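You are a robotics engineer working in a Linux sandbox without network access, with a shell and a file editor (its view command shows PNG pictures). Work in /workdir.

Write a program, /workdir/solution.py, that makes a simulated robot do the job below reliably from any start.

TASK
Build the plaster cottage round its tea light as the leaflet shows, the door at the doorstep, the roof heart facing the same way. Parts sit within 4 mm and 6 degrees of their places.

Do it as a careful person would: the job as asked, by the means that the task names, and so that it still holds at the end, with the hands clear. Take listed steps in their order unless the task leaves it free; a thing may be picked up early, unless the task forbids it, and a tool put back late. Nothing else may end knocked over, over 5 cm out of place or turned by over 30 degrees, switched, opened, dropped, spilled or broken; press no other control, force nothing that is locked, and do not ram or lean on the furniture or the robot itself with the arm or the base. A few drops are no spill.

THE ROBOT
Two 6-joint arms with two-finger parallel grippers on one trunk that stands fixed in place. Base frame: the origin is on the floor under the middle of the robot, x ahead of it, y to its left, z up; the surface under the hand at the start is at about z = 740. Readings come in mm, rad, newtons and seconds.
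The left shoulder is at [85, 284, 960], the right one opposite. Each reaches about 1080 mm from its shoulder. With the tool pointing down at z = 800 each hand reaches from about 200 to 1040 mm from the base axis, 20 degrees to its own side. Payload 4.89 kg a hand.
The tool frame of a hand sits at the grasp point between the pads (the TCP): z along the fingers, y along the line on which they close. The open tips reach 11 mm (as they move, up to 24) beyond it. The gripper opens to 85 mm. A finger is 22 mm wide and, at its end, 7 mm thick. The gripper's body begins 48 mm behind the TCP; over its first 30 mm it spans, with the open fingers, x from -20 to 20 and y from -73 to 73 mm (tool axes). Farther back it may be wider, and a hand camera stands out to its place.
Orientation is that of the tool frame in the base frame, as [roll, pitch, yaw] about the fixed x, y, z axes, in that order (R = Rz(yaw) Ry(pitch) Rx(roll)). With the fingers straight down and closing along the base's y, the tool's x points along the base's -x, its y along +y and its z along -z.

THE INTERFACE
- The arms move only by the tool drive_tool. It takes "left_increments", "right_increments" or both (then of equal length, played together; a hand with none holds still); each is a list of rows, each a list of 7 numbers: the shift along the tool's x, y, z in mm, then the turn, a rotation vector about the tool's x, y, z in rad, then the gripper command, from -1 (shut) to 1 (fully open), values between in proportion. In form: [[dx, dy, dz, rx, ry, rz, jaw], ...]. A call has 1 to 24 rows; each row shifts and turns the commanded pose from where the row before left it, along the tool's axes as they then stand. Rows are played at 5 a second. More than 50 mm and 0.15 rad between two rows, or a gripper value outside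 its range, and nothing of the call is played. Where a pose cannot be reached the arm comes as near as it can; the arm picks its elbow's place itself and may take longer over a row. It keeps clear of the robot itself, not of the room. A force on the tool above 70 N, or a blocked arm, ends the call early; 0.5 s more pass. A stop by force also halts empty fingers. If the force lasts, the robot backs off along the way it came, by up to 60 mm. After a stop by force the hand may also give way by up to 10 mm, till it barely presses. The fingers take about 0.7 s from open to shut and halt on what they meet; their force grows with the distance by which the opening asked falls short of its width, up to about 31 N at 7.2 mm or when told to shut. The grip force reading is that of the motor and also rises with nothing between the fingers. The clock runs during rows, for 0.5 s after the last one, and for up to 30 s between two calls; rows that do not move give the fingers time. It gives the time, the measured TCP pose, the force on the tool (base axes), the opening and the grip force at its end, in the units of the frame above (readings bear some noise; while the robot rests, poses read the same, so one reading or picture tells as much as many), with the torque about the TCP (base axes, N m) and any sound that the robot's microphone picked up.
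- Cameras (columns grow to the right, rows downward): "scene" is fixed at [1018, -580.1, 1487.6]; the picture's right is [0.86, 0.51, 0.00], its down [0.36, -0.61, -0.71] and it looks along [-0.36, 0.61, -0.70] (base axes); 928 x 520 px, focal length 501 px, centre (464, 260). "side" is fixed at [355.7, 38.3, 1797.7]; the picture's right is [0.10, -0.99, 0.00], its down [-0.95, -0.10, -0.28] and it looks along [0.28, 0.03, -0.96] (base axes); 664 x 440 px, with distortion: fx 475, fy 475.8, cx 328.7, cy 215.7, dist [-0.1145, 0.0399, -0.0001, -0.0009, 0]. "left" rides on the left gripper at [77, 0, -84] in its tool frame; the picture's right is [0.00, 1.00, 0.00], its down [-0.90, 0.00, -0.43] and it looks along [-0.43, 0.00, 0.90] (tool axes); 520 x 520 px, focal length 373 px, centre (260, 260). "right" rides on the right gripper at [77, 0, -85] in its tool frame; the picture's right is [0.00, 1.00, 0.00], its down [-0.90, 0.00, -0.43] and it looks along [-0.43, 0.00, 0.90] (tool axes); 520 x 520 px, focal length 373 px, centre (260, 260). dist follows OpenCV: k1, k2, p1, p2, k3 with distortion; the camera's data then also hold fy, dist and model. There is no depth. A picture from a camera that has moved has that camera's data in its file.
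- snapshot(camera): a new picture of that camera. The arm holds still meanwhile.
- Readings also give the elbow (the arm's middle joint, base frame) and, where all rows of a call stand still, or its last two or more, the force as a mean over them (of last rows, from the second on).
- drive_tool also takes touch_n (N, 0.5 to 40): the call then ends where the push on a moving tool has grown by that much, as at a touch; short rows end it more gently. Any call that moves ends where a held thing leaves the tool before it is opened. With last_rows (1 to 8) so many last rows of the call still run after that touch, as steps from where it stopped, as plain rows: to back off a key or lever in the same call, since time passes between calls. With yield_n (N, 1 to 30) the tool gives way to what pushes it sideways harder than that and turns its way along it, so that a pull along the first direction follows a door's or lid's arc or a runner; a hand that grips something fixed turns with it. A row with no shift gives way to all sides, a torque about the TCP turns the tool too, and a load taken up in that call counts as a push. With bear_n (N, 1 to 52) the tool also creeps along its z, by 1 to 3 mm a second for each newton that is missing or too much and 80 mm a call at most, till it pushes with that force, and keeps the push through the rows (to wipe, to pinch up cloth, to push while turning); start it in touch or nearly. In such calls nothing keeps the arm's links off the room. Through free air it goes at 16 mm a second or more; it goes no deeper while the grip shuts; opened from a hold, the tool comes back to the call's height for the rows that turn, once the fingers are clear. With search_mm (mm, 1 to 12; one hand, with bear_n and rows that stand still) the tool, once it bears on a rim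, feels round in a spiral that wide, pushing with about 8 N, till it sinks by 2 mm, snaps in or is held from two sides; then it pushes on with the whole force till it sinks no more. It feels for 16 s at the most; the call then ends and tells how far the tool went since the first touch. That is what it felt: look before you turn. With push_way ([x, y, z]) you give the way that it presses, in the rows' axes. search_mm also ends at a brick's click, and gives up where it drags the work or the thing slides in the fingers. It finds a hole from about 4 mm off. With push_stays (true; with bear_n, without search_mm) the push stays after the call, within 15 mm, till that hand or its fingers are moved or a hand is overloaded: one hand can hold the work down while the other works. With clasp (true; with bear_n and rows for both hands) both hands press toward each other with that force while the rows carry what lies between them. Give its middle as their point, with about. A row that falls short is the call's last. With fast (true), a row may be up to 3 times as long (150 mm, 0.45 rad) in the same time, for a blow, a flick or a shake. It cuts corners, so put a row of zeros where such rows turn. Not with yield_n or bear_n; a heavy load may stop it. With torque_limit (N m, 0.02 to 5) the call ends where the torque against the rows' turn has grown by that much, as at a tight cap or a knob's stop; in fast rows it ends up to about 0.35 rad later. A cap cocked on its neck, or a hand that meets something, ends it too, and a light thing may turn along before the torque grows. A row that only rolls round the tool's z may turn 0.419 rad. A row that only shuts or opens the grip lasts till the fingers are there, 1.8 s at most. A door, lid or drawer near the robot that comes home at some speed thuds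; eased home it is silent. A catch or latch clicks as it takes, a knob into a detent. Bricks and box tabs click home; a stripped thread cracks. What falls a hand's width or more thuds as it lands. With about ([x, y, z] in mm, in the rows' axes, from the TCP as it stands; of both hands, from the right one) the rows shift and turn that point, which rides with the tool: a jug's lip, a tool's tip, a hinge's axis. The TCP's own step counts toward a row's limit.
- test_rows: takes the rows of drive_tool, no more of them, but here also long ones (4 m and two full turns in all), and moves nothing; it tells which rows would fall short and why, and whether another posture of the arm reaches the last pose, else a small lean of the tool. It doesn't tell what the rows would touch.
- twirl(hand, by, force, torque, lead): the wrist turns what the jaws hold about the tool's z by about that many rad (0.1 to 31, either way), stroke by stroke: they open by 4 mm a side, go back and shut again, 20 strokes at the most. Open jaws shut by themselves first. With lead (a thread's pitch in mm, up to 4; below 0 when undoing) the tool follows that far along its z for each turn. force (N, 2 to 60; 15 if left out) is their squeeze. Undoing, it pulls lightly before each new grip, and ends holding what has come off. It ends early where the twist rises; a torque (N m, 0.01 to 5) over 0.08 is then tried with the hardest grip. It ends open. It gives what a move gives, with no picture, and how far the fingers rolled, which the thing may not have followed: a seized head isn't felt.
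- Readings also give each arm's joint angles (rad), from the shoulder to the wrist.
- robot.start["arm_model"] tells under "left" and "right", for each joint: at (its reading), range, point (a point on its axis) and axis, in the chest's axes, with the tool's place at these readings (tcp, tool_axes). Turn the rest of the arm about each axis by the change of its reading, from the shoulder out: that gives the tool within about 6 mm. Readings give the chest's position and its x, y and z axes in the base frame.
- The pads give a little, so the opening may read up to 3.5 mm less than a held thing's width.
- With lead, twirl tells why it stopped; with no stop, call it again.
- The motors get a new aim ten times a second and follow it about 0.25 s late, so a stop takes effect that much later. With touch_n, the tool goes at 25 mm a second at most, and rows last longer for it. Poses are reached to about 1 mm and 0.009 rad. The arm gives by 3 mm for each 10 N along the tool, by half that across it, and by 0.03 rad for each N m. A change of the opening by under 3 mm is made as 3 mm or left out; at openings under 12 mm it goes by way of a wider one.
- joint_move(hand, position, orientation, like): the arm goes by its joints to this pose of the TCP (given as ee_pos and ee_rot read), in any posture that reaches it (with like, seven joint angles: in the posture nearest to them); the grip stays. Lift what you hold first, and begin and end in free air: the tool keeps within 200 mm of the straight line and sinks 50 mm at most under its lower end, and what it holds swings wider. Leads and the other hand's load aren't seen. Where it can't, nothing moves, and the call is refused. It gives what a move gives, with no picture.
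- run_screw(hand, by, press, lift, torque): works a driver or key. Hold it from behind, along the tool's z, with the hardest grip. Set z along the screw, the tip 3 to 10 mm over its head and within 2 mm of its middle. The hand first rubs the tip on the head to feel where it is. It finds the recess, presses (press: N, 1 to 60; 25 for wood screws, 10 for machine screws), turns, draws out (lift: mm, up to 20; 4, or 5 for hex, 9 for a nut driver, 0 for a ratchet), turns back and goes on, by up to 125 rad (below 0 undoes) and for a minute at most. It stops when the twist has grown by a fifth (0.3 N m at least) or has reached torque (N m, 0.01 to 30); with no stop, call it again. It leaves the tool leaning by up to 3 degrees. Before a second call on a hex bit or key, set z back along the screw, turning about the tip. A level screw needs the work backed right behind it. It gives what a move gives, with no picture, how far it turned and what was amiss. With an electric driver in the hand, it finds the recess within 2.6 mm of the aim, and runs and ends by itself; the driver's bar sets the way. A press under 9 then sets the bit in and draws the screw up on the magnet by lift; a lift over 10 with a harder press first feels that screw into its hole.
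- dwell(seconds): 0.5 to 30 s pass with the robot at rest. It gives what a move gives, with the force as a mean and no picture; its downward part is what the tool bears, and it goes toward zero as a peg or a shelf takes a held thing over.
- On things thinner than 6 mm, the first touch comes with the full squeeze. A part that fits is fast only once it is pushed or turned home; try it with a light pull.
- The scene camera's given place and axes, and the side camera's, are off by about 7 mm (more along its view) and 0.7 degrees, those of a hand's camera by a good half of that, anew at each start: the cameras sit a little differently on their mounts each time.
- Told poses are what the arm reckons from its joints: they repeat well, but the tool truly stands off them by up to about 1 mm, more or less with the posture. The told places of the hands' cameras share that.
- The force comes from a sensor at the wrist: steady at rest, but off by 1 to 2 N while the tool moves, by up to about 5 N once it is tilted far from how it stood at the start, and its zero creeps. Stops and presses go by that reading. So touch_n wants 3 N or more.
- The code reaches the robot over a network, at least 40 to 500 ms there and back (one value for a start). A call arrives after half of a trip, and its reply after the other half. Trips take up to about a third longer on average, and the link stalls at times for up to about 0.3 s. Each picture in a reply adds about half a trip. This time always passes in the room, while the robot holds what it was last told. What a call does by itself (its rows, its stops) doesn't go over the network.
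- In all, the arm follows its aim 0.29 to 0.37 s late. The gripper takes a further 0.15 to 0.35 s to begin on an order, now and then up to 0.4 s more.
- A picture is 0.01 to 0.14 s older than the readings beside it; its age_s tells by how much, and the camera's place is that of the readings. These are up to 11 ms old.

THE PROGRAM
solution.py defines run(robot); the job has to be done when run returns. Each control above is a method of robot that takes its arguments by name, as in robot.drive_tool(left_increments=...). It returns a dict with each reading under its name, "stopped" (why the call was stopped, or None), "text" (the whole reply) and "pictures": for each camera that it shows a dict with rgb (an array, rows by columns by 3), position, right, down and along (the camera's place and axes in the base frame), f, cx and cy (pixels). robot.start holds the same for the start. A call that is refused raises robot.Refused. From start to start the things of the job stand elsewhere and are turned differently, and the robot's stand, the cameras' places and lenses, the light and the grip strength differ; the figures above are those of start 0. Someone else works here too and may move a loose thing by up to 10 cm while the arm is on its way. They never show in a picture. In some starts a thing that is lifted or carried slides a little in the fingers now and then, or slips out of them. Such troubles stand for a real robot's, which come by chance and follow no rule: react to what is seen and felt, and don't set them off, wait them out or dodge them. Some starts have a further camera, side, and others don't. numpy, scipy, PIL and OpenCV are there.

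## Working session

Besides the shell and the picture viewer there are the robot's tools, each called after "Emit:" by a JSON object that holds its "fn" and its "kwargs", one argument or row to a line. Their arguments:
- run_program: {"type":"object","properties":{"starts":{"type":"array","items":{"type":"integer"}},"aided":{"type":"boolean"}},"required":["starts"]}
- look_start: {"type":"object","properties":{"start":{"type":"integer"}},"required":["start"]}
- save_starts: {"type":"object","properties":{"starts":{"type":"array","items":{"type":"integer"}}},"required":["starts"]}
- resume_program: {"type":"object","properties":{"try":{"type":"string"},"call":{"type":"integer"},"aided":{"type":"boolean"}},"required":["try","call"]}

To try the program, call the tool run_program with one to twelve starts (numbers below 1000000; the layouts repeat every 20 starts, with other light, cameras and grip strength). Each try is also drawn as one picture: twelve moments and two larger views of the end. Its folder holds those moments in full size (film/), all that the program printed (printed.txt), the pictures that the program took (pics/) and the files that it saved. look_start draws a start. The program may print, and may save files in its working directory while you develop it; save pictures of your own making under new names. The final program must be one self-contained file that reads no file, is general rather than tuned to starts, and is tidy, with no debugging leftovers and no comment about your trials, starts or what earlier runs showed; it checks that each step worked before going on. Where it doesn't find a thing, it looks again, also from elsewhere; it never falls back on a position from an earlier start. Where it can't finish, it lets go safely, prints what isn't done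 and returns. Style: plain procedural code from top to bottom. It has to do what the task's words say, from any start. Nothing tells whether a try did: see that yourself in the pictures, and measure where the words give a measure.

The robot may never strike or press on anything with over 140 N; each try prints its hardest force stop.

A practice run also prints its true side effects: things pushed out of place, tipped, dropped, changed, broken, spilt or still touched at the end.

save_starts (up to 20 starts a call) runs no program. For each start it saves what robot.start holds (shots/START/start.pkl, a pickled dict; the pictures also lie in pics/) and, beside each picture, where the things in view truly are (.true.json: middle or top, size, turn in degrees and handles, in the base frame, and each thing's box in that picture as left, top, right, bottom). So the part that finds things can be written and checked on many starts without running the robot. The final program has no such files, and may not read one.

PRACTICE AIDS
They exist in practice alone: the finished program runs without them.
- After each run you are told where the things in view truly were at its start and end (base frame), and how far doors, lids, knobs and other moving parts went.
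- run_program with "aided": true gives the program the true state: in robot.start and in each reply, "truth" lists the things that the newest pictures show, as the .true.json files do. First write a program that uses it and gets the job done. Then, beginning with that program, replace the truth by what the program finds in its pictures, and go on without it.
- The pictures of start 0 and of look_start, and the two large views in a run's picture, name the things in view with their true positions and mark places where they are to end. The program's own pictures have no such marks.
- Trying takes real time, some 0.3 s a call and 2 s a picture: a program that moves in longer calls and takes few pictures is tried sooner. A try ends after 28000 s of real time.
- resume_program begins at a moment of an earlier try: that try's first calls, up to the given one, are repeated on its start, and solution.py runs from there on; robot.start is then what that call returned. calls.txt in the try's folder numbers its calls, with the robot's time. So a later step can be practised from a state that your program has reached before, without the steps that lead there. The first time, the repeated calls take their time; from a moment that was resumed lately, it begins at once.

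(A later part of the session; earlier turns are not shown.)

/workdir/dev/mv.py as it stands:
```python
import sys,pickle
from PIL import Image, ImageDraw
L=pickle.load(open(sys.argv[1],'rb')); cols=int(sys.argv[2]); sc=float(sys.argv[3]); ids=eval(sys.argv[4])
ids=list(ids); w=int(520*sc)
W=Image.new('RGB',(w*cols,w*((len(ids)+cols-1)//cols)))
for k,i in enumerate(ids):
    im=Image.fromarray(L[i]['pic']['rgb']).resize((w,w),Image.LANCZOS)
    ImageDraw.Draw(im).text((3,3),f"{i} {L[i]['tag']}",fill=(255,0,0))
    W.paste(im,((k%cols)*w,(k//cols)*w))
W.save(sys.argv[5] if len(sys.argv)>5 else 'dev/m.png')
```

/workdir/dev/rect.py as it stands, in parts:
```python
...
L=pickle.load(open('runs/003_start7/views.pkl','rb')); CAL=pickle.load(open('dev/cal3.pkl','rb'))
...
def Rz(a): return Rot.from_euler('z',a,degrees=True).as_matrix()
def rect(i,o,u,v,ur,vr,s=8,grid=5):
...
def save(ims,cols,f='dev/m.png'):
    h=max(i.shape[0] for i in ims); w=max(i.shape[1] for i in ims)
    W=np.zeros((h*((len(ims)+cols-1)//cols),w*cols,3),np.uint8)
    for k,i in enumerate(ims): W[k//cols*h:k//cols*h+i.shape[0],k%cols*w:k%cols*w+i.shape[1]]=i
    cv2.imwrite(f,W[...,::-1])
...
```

View /workdir/dev/m.png

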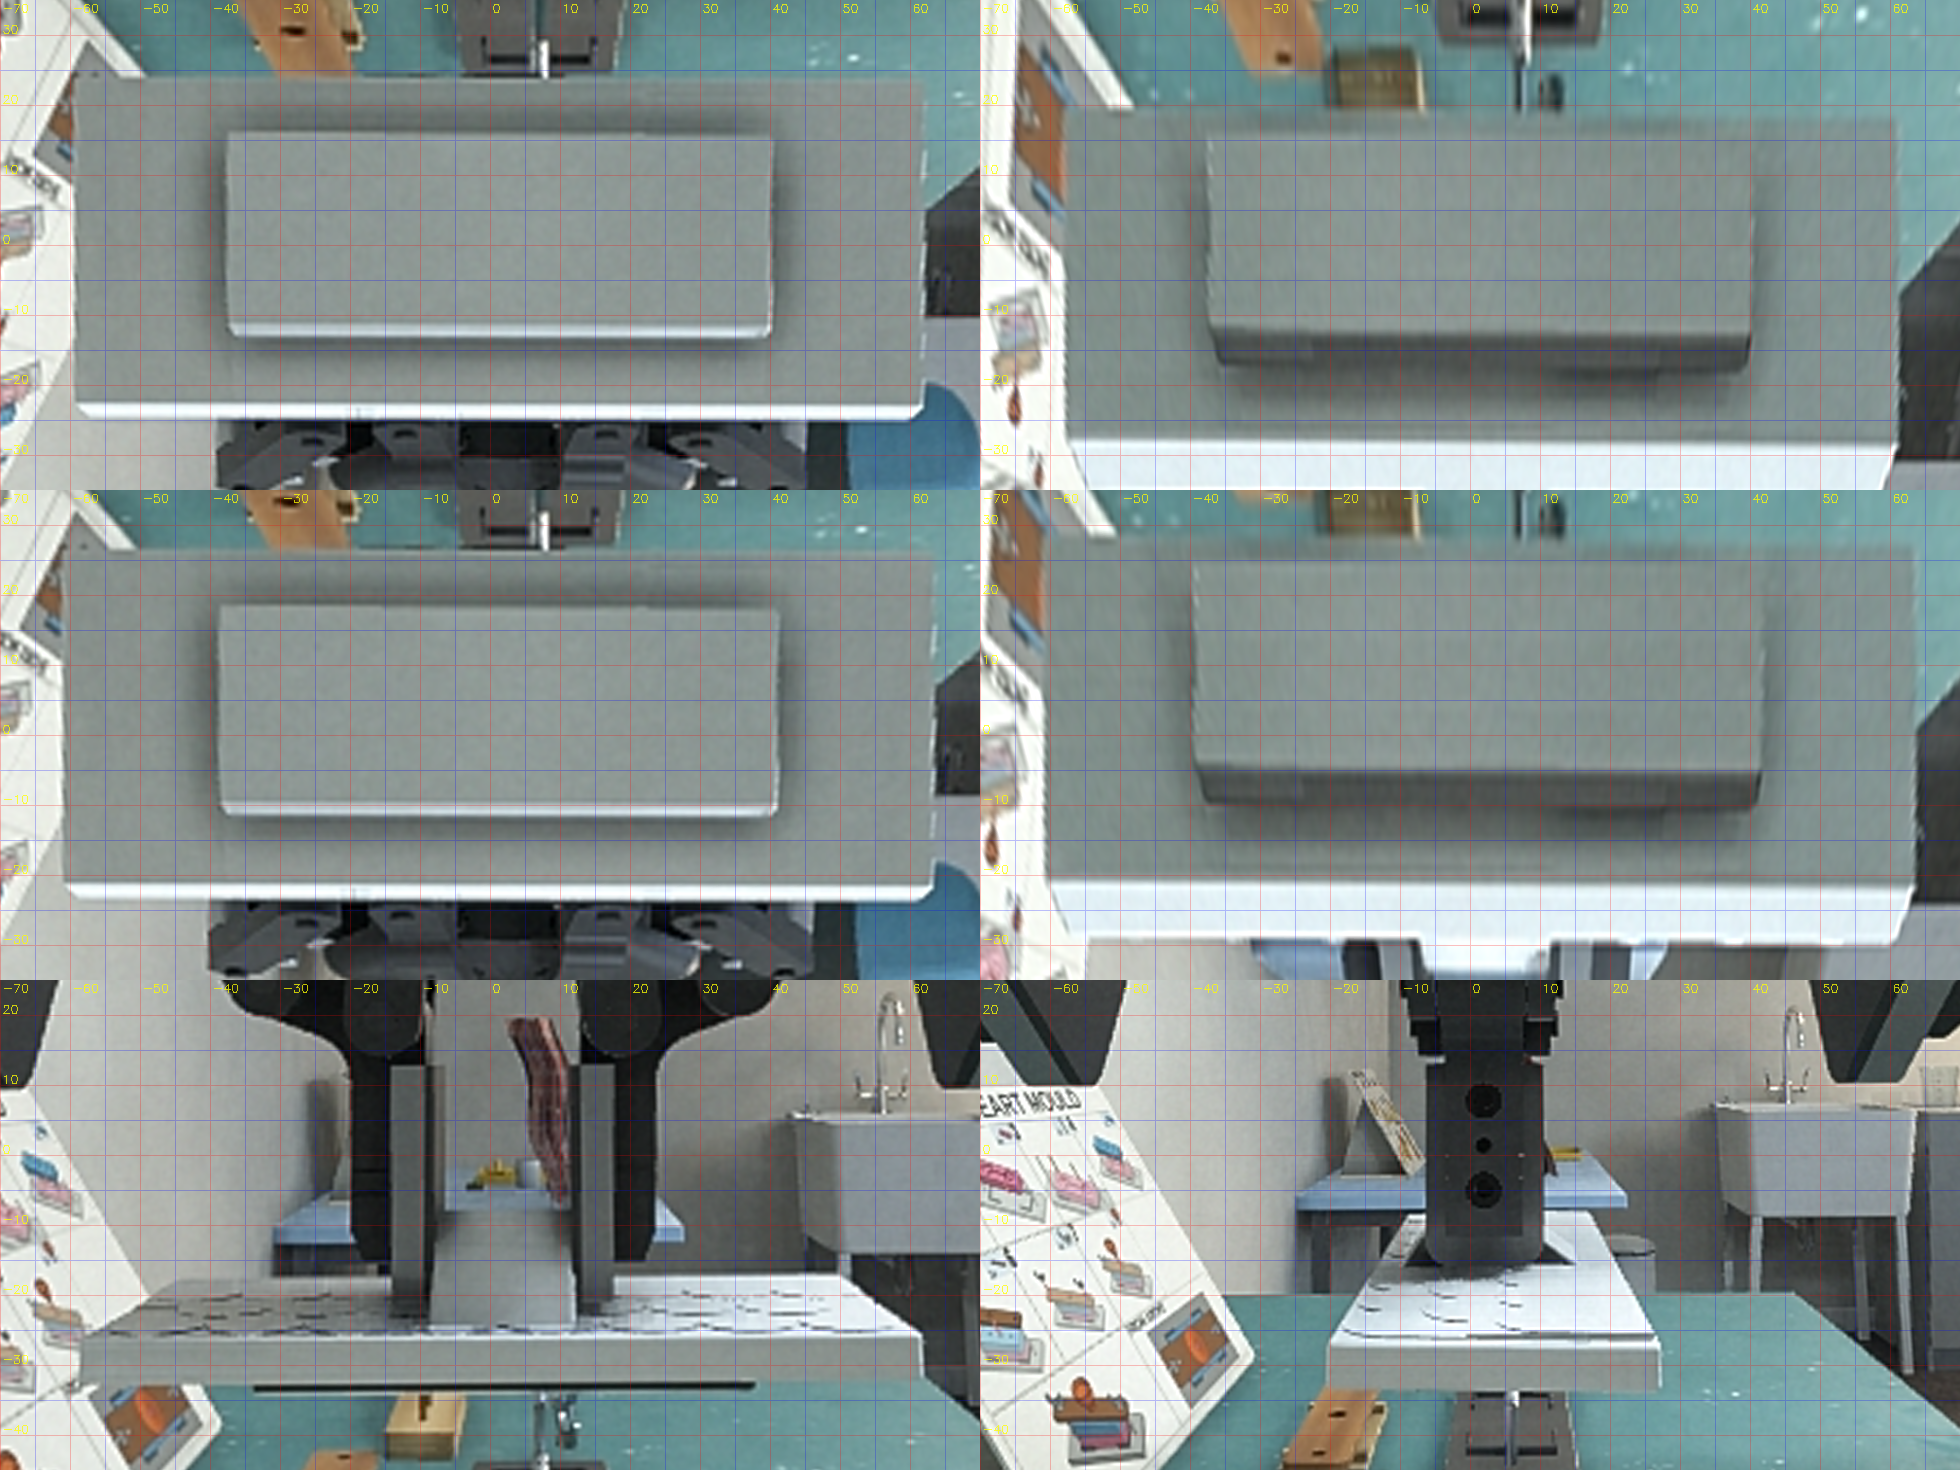

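View /workdir/dev/m2.png

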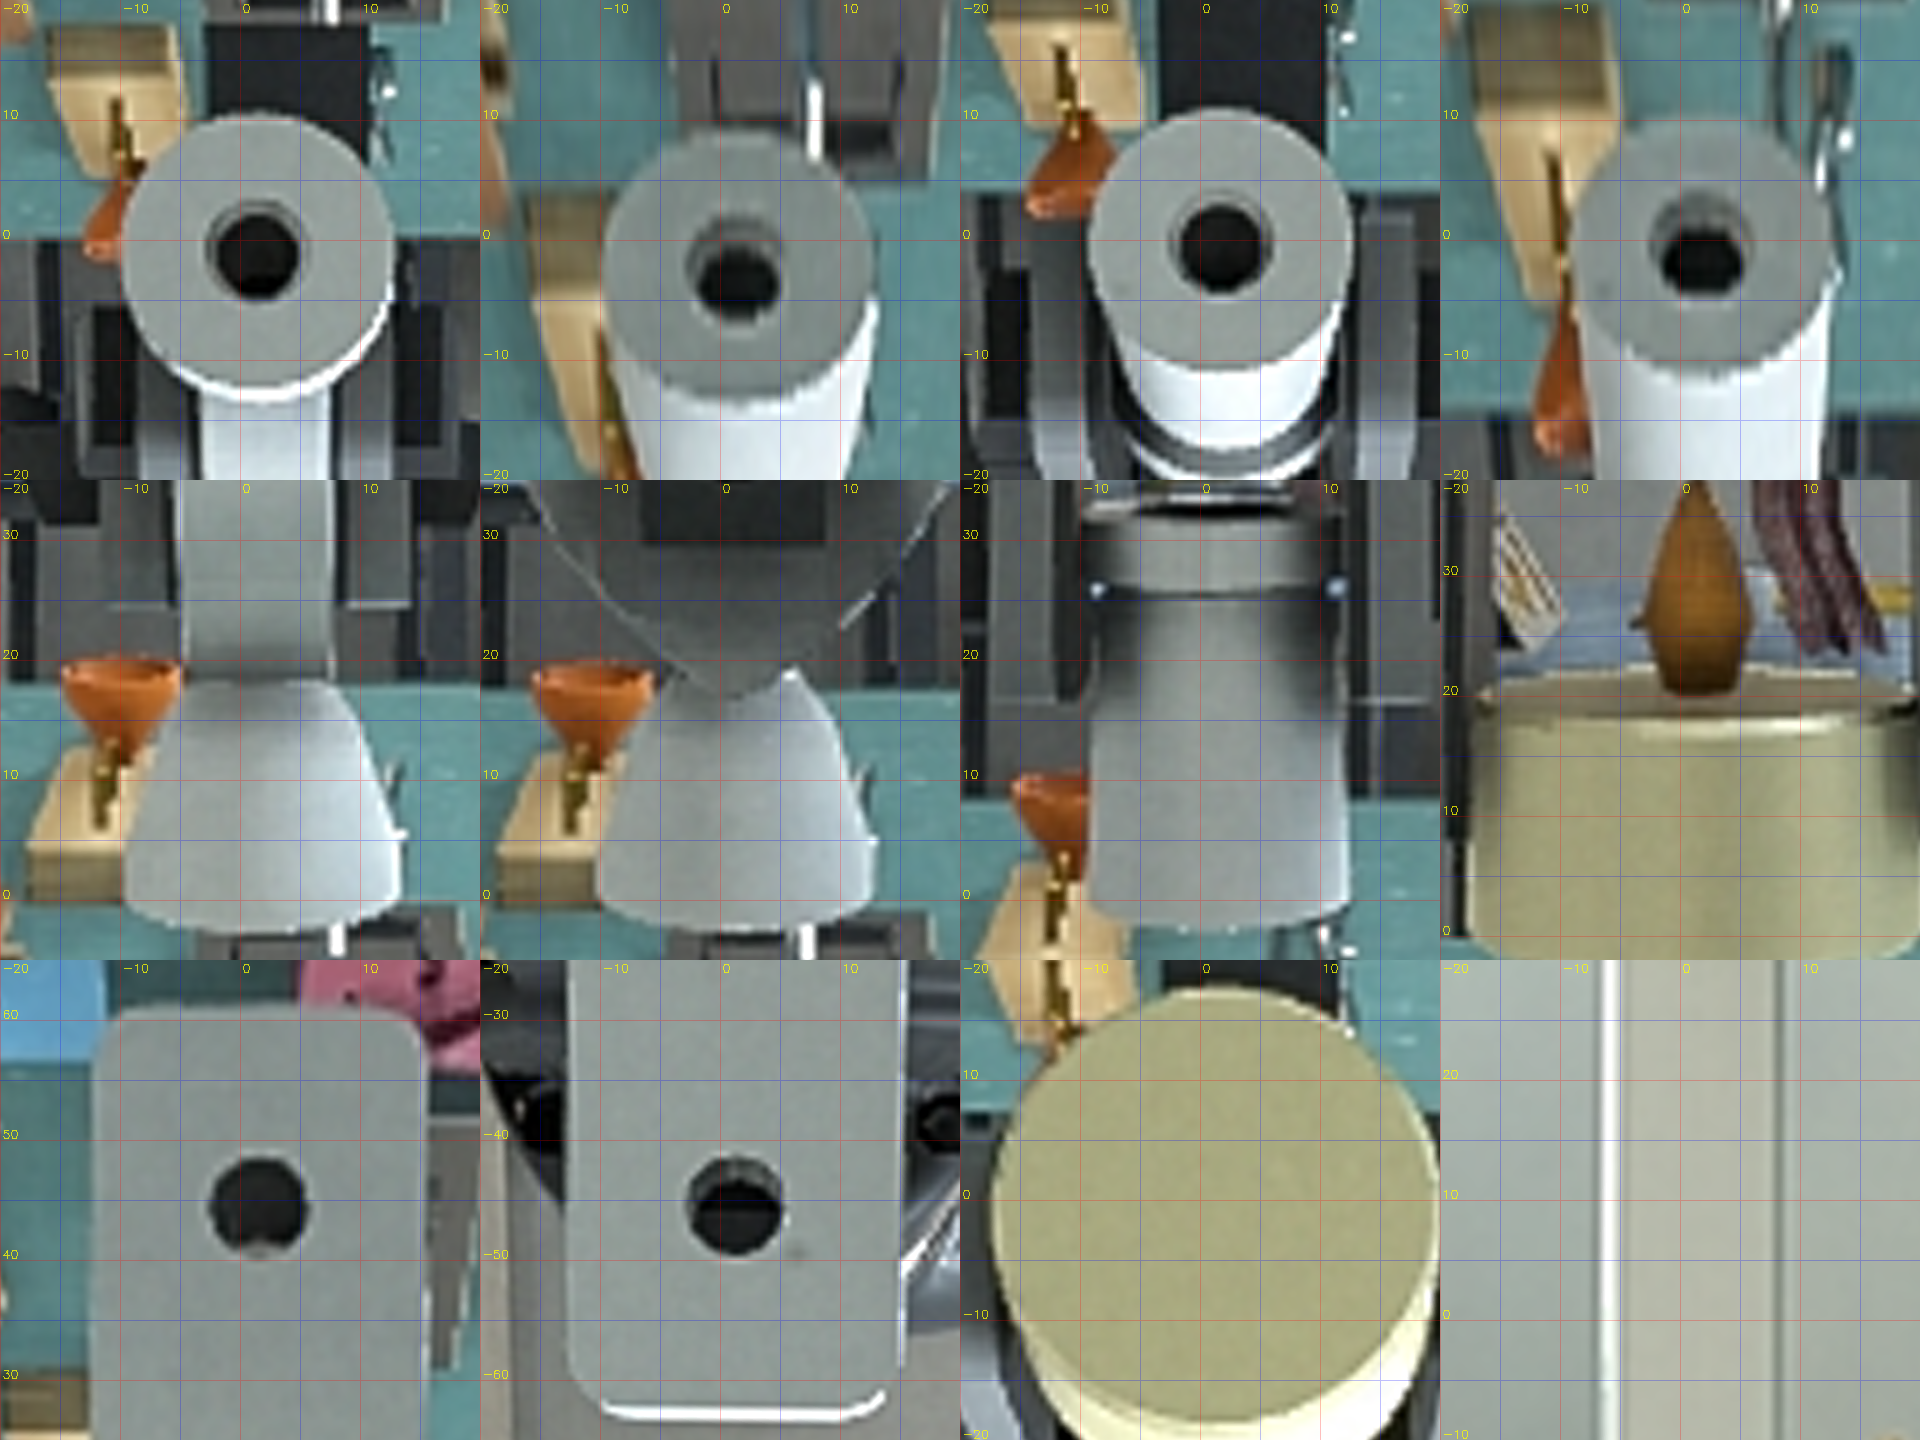

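View /workdir/runs/005_start7/film.png

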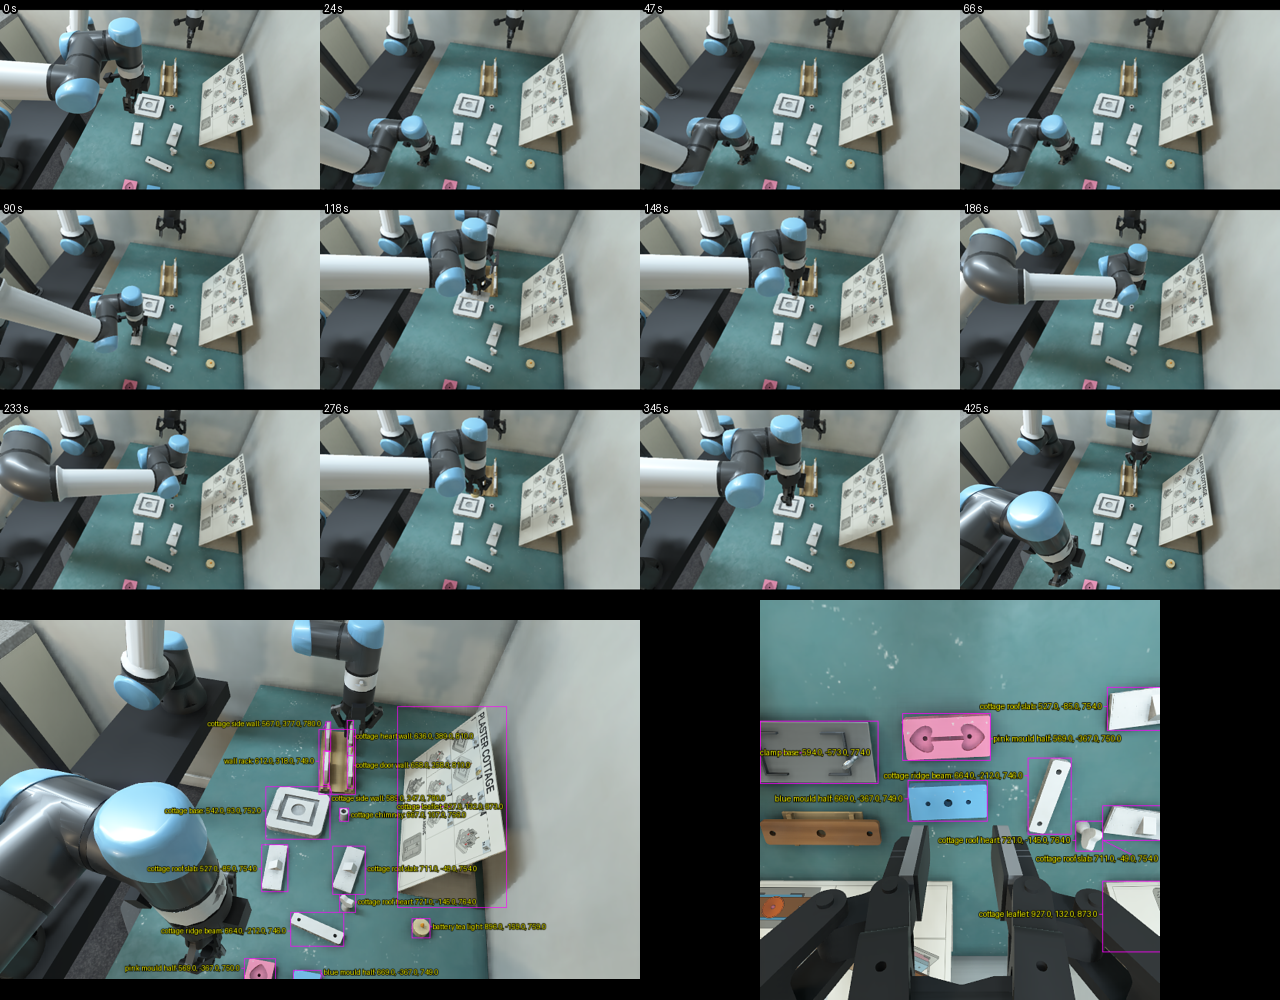

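```bash
cd /workdir; cat > dev/r6.py <<'E'
import sys; sys.path.insert(0,'dev')
import rect as Q, pickle, numpy as np, json
from scipy.spatial.transform import Rotation as Rot
L3=list(Q.L)
Q.L[:]=pickle.load(open('runs/005_start7/views.pkl','rb'))+L3; L=Q.L
def tool(i,h):
    r=L[i]['r']; return np.array(r[h+'_ee_pos']),Rot.from_euler('xyz',r[h+'_ee_rot']).as_matrix()
for v in L[:50]: v['pic']['rgb']=(255*(v['pic']['rgb']/255.)**0.6).astype(np.uint8)
ims=[]
p,R=tool(40,'right'); ims.append(Q.rect(40,p,R[:,0],-R[:,2],(-160,130),(-40,330),2.2,10))
p,R=tool(41,'right'); ims.append(Q.rect(41,p,R[:,1],-R[:,2],(-140,150),(-40,330),2.2,10))
p,R=tool(4,'right'); ims.append(Q.rect(4,p,R[:,1],-R[:,2],(-75,75),(-45,135),4.4,10))
Q.save(ims,3)
s=pickle.load(open('shots/7/start.pkl','rb'))
print(s['arm_model'])
print([ (t['name'],t['centre'],t['size'],t['yaw']) for t in json.load(open('shots/7/pics/000_scene.true.json'))] if isinstance(json.load(open('shots/7/pics/000_scene.true.json')),list) else json.load(open('shots/7/pics/000_scene.true.json')))
E
python3 dev/r6.py; ls shots/7/pics; cat dev/summ.py
```

```text
{'left': {'at': [-0.1768, 0.36861, 0.0, 1.52193, 1.89037, 1.57045, -0.17663], 'range': [[-2.96706, 2.96706], [-1.65806, 1.95477], [0.0, 0.0], [0.03491, 2.86234], [-1.15192, 4.76475], [-2.96706, 2.96706], [-3.05433, 3.05433]], 'point': [[60.0, 420.0, 0.0], [84.3, 284.2, 0.0], [84.3, 284.2, 0.0], [212.0, 440.0, 396.5], [578.3, 505.5, 273.3], [600.6, 380.5, 273.3], [699.1, 398.1, 173.3]], 'axis': [[0.0, 0.0, -1.0], [-0.176, 0.9844, 0.0], [0.0, 0.0, 0.0], [-0.176, 0.9844, 0.0], [0.176, -0.9844, 0.0], [0.9844, 0.176, -0.0002], [0.0001, 0.0003, 1.0]], 'slides': [False, False, False, False, False, False, False], 'tcp': [699.0, 398.0, 31.2], 'tool_axes': [[-1.0, -0.0002, 0.0001],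 [-0.0002, 1.0, -0.0003], [-0.0001, -0.0003, -1.0]]}, 'right': {'at': [0.33877, 0.19652, 0.0, 1.56992, 1.76767, 1.57132, 0.33772], 'range': [[-2.96706, 2.96706], [-1.65806, 1.95477], [0.0, 0.0], [0.03491, 2.86234], [-1.15192, 4.76475], [-2.96706, 2.96706], [-3.05433, 3.05433]], 'point': [[60.0, -420.0, 0.0], [14.1, -289.8, 0.0], [14.1, -289.8, 0.0], [135.9, -385.8, 416.8], [498.6, -258.0, 340.7], [456.4, -138.2, 340.7], [550.8, -105.0, 240.8]], 'axis': [[0.0, 0.0, 1.0], [-0.3324, 0.9431, 0.0], [0.0, 0.0, 0.0], [-0.3324, 0.9431, 0.0], [0.3324, -0.9431, 0.0], [-0.9431, -0.3324, -0.0013], [0.0014, 0.0, -1.0]], 'slides': [False, False, False, False, False, False, False], 'tcp': [551.0, -105.0, 98.7], 'tool_axes': [[-1.0, -0.0012, -0.0014], [-0.0012, 1.0, -0.0001], [0.0014, 0.0, -1.0]]}}
{'time_s': 0.0, 'things': [{'name': 'cottage base', 'centre': [542.0, 93.0, 752.0], 'size': [144.0, 156.0, 25.0], 'yaw': -90.0, 'tilt': 0, 'foot_top_z': [740.0, 765.0], 'box': [387, 241, 478, 317]}, {'name': 'battery tea light', 'centre': [896.0, -160.0, 759.0], 'size': [38.0, 38.0, 38.0], 'yaw': -161.0, 'tilt': 0, 'foot_top_z': [740.0, 778.0], 'box': [596, 432, 623, 460]}, {'name': 'cottage heart wall', 'centre': [636.0, 389.0, 810.0], 'size': [118.0, 10.0, 125.0], 'yaw': -80.0, 'tilt': 0, 'foot_top_z': [748.0, 872.0], 'box': [503, 138, 512, 196]}, {'name': 'cottage door wall', 'centre': [658.0, 259.0, 810.0], 'size': [118.0, 10.0, 125.0], 'yaw': -80.0, 'tilt': 0, 'foot_top_z': [748.0, 872.0], 'box': [503, 183, 512, 242]}, {'name': 'cottage side wall', 'centre': [567.0, 377.0, 780.0], 'size': [78.0, 10.0, 64.0], 'yaw': -80.0, 'tilt': 0, 'foot_top_z': [748.0, 812.0], 'box': [472, 147, 479, 190]}, {'name': 'cottage side wall', 'centre': [589.0, 247.0, 780.0], 'size': [78.0, 10.0, 64.0], 'yaw':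 -80.0, 'tilt': 0, 'foot_top_z': [748.0, 812.0], 'box': [469, 189, 477, 238]}, {'name': 'cottage roof slab', 'centre': [526.0, -85.0, 754.0], 'size': [48.0, 124.0, 28.0], 'yaw': 8.0, 'tilt': 0, 'foot_top_z': [740.0, 768.0], 'box': [379, 325, 417, 392]}, {'name': 'cottage roof slab', 'centre': [711.0, -49.0, 754.0], 'size': [48.0, 124.0, 28.0], 'yaw': -8.0, 'tilt': 0, 'foot_top_z': [740.0, 768.0], 'box': [482, 327, 529, 397]}, {'name': 'cottage ridge beam', 'centre': [664.0, -213.0, 746.0], 'size': [28.0, 124.0, 13.0], 'yaw': -101.0, 'tilt': 0, 'foot_top_z': [740.0, 753.0], 'box': [421, 423, 498, 472]}, {'name': 'cottage chimney', 'centre': [668.0, 101.0, 756.0], 'size': [23.0, 23.0, 32.0], 'yaw': 178.0, 'tilt': 0, 'foot_top_z': [740.0, 772.0], 'box': [491, 275, 504, 294]}, {'name': 'cottage roof heart', 'centre': [721.0, -146.0, 764.0], 'size': [36.0, 22.0, 48.0], 'yaw': -22.0, 'tilt': 0, 'foot_top_z': [740.0, 788.0], 'box': [492, 397, 515, 423]}, {'name': 'wall rack', 'centre': [612.0, 318.0, 749.0], 'size': [260.0, 110.0, 18.0], 'yaw': -80.0, 'tilt': 0, 'foot_top_z': [740.0, 758.0], 'box': [462, 158, 515, 252]}, {'name': 'cottage leaflet', 'centre': [927.0, 132.0, 873.0], 'size': [420.0, 193.0, 265.0], 'yaw': -88.0, 'tilt': 0, 'foot_top_z': [740.0, 1005.0], 'box': [576, 125, 734, 416]}, {'name': 'pink mould half', 'centre': [569.0, -367.0, 750.0], 'size': [118.0, 56.0, 20.0], 'yaw': -87.0, 'tilt': 0, 'foot_top_z': [740.0, 760.0], 'box': [354, 490, 399, 520]}, {'name': 'blue mould half', 'centre': [669.0, -367.0, 749.0], 'size': [118.0, 56.0, 18.0], 'yaw': -87.0, 'tilt': 0, 'foot_top_z': [740.0, 758.0], 'box': [425, 507, 465, 520]}]}
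000_left.json
000_left.png
000_left.true.json
000_right.json
000_right.png
000_right.true.json
000_scene.json
000_scene.png
000_scene.true.json
000_side.json
000_side.png
000_side.true.json
import json,pickle,glob
short={'cottage base':'base','battery tea light':'tl','cottage heart wall':'hw','cottage door wall':'dw','cottage roof slab':'slab','cottage ridge beam':'beam','cottage chimney':'chim','cottage roof heart':'heart','wall rack':'rack','cottage leaflet':'leaf'}
for s in range(20):
    d=pickle.load(open(f'shots/{s}/start.pkl','rb'))
    T={}
    for f in glob.glob(f'shots/{s}/pics/*.true.json'):
        for th in json.load(open(f))['things']:
            T[(th['name'],tuple(th['centre']))]=th
    print(s,'side' in d['pictures'],' '.join(f"{short[n]}({c[0]:.0f},{c[1]:.0f};{t['yaw']:.0f})" for (n,c),t in sorted(T.items()) if n in short), sorted({n for n,c in T if n not in short and 'side wall' not in n and 'mould' not in n}), {t['foot_top_z'][0] for t in T.values()})
```

View /workdir/dev/m.png

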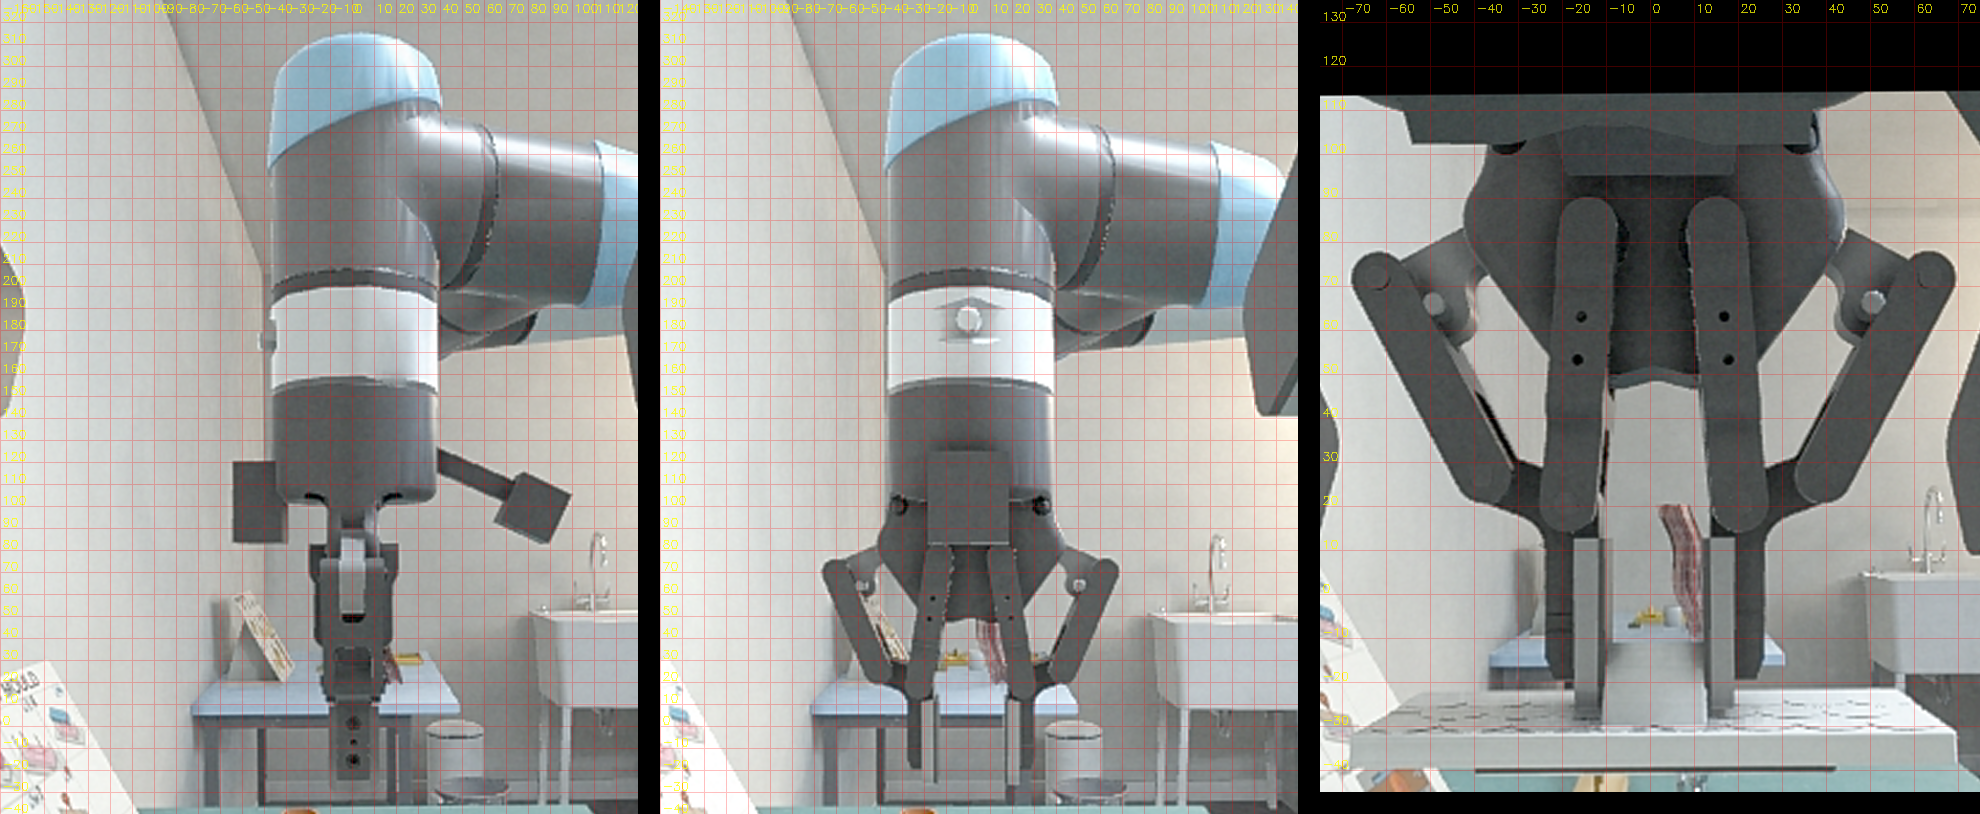

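```bash
cd /workdir; cat > dev/r7.py <<'E'
import sys; sys.path.insert(0,'dev')
import rect as Q, pickle, numpy as np, json
from scipy.spatial.transform import Rotation as Rot
L3=list(Q.L)
Q.L[:]=pickle.load(open('runs/005_start7/views.pkl','rb'))+L3; L=Q.L
ims=[]
R=Q.Rz(-80); o=np.array([612,318,758.])
for i in (43,50+11,50+29):
    ims.append(Q.rect(i,o,R[:,0],R[:,1],(-140,140),(-70,70),3.4,5))
ims.append(Q.rect(16,o-[0,0,10],R[:,0],R[:,1],(-140,140),(-70,70),3.4,5))
R=Q.Rz(-88); o=np.array([927,132,740.])
for i in (24,44):
    ims.append(Q.rect(i,o+R[:,0]*(210 if i==24 else -210),R[:,1],Q.Z,(-140,140),(-10,130),3.4,5))
Q.save(ims,2)
E
python3 dev/r7.py; python3 dev/mv.py runs/003_start7/views.pkl 6 0.62 "range(0,36)" dev/m2.png; ls runs/002_start7/pics
```

```text
000_left.json
000_left.png
000_right.json
000_right.png
000_scene.json
000_scene.png
000_side.json
000_side.png
003_left.json
003_left.png
006_left.json
006_left.png
008_left.json
008_left.png
010_left.json
010_left.png
013_left.json
013_left.png
015_left.json
015_left.png
018_left.json
018_left.png
020_left.json
020_left.png
022_left.json
022_left.png
025_left.json
025_left.png
027_left.json
027_left.png
029_left.json
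029_left.png
032_left.json
032_left.png
```

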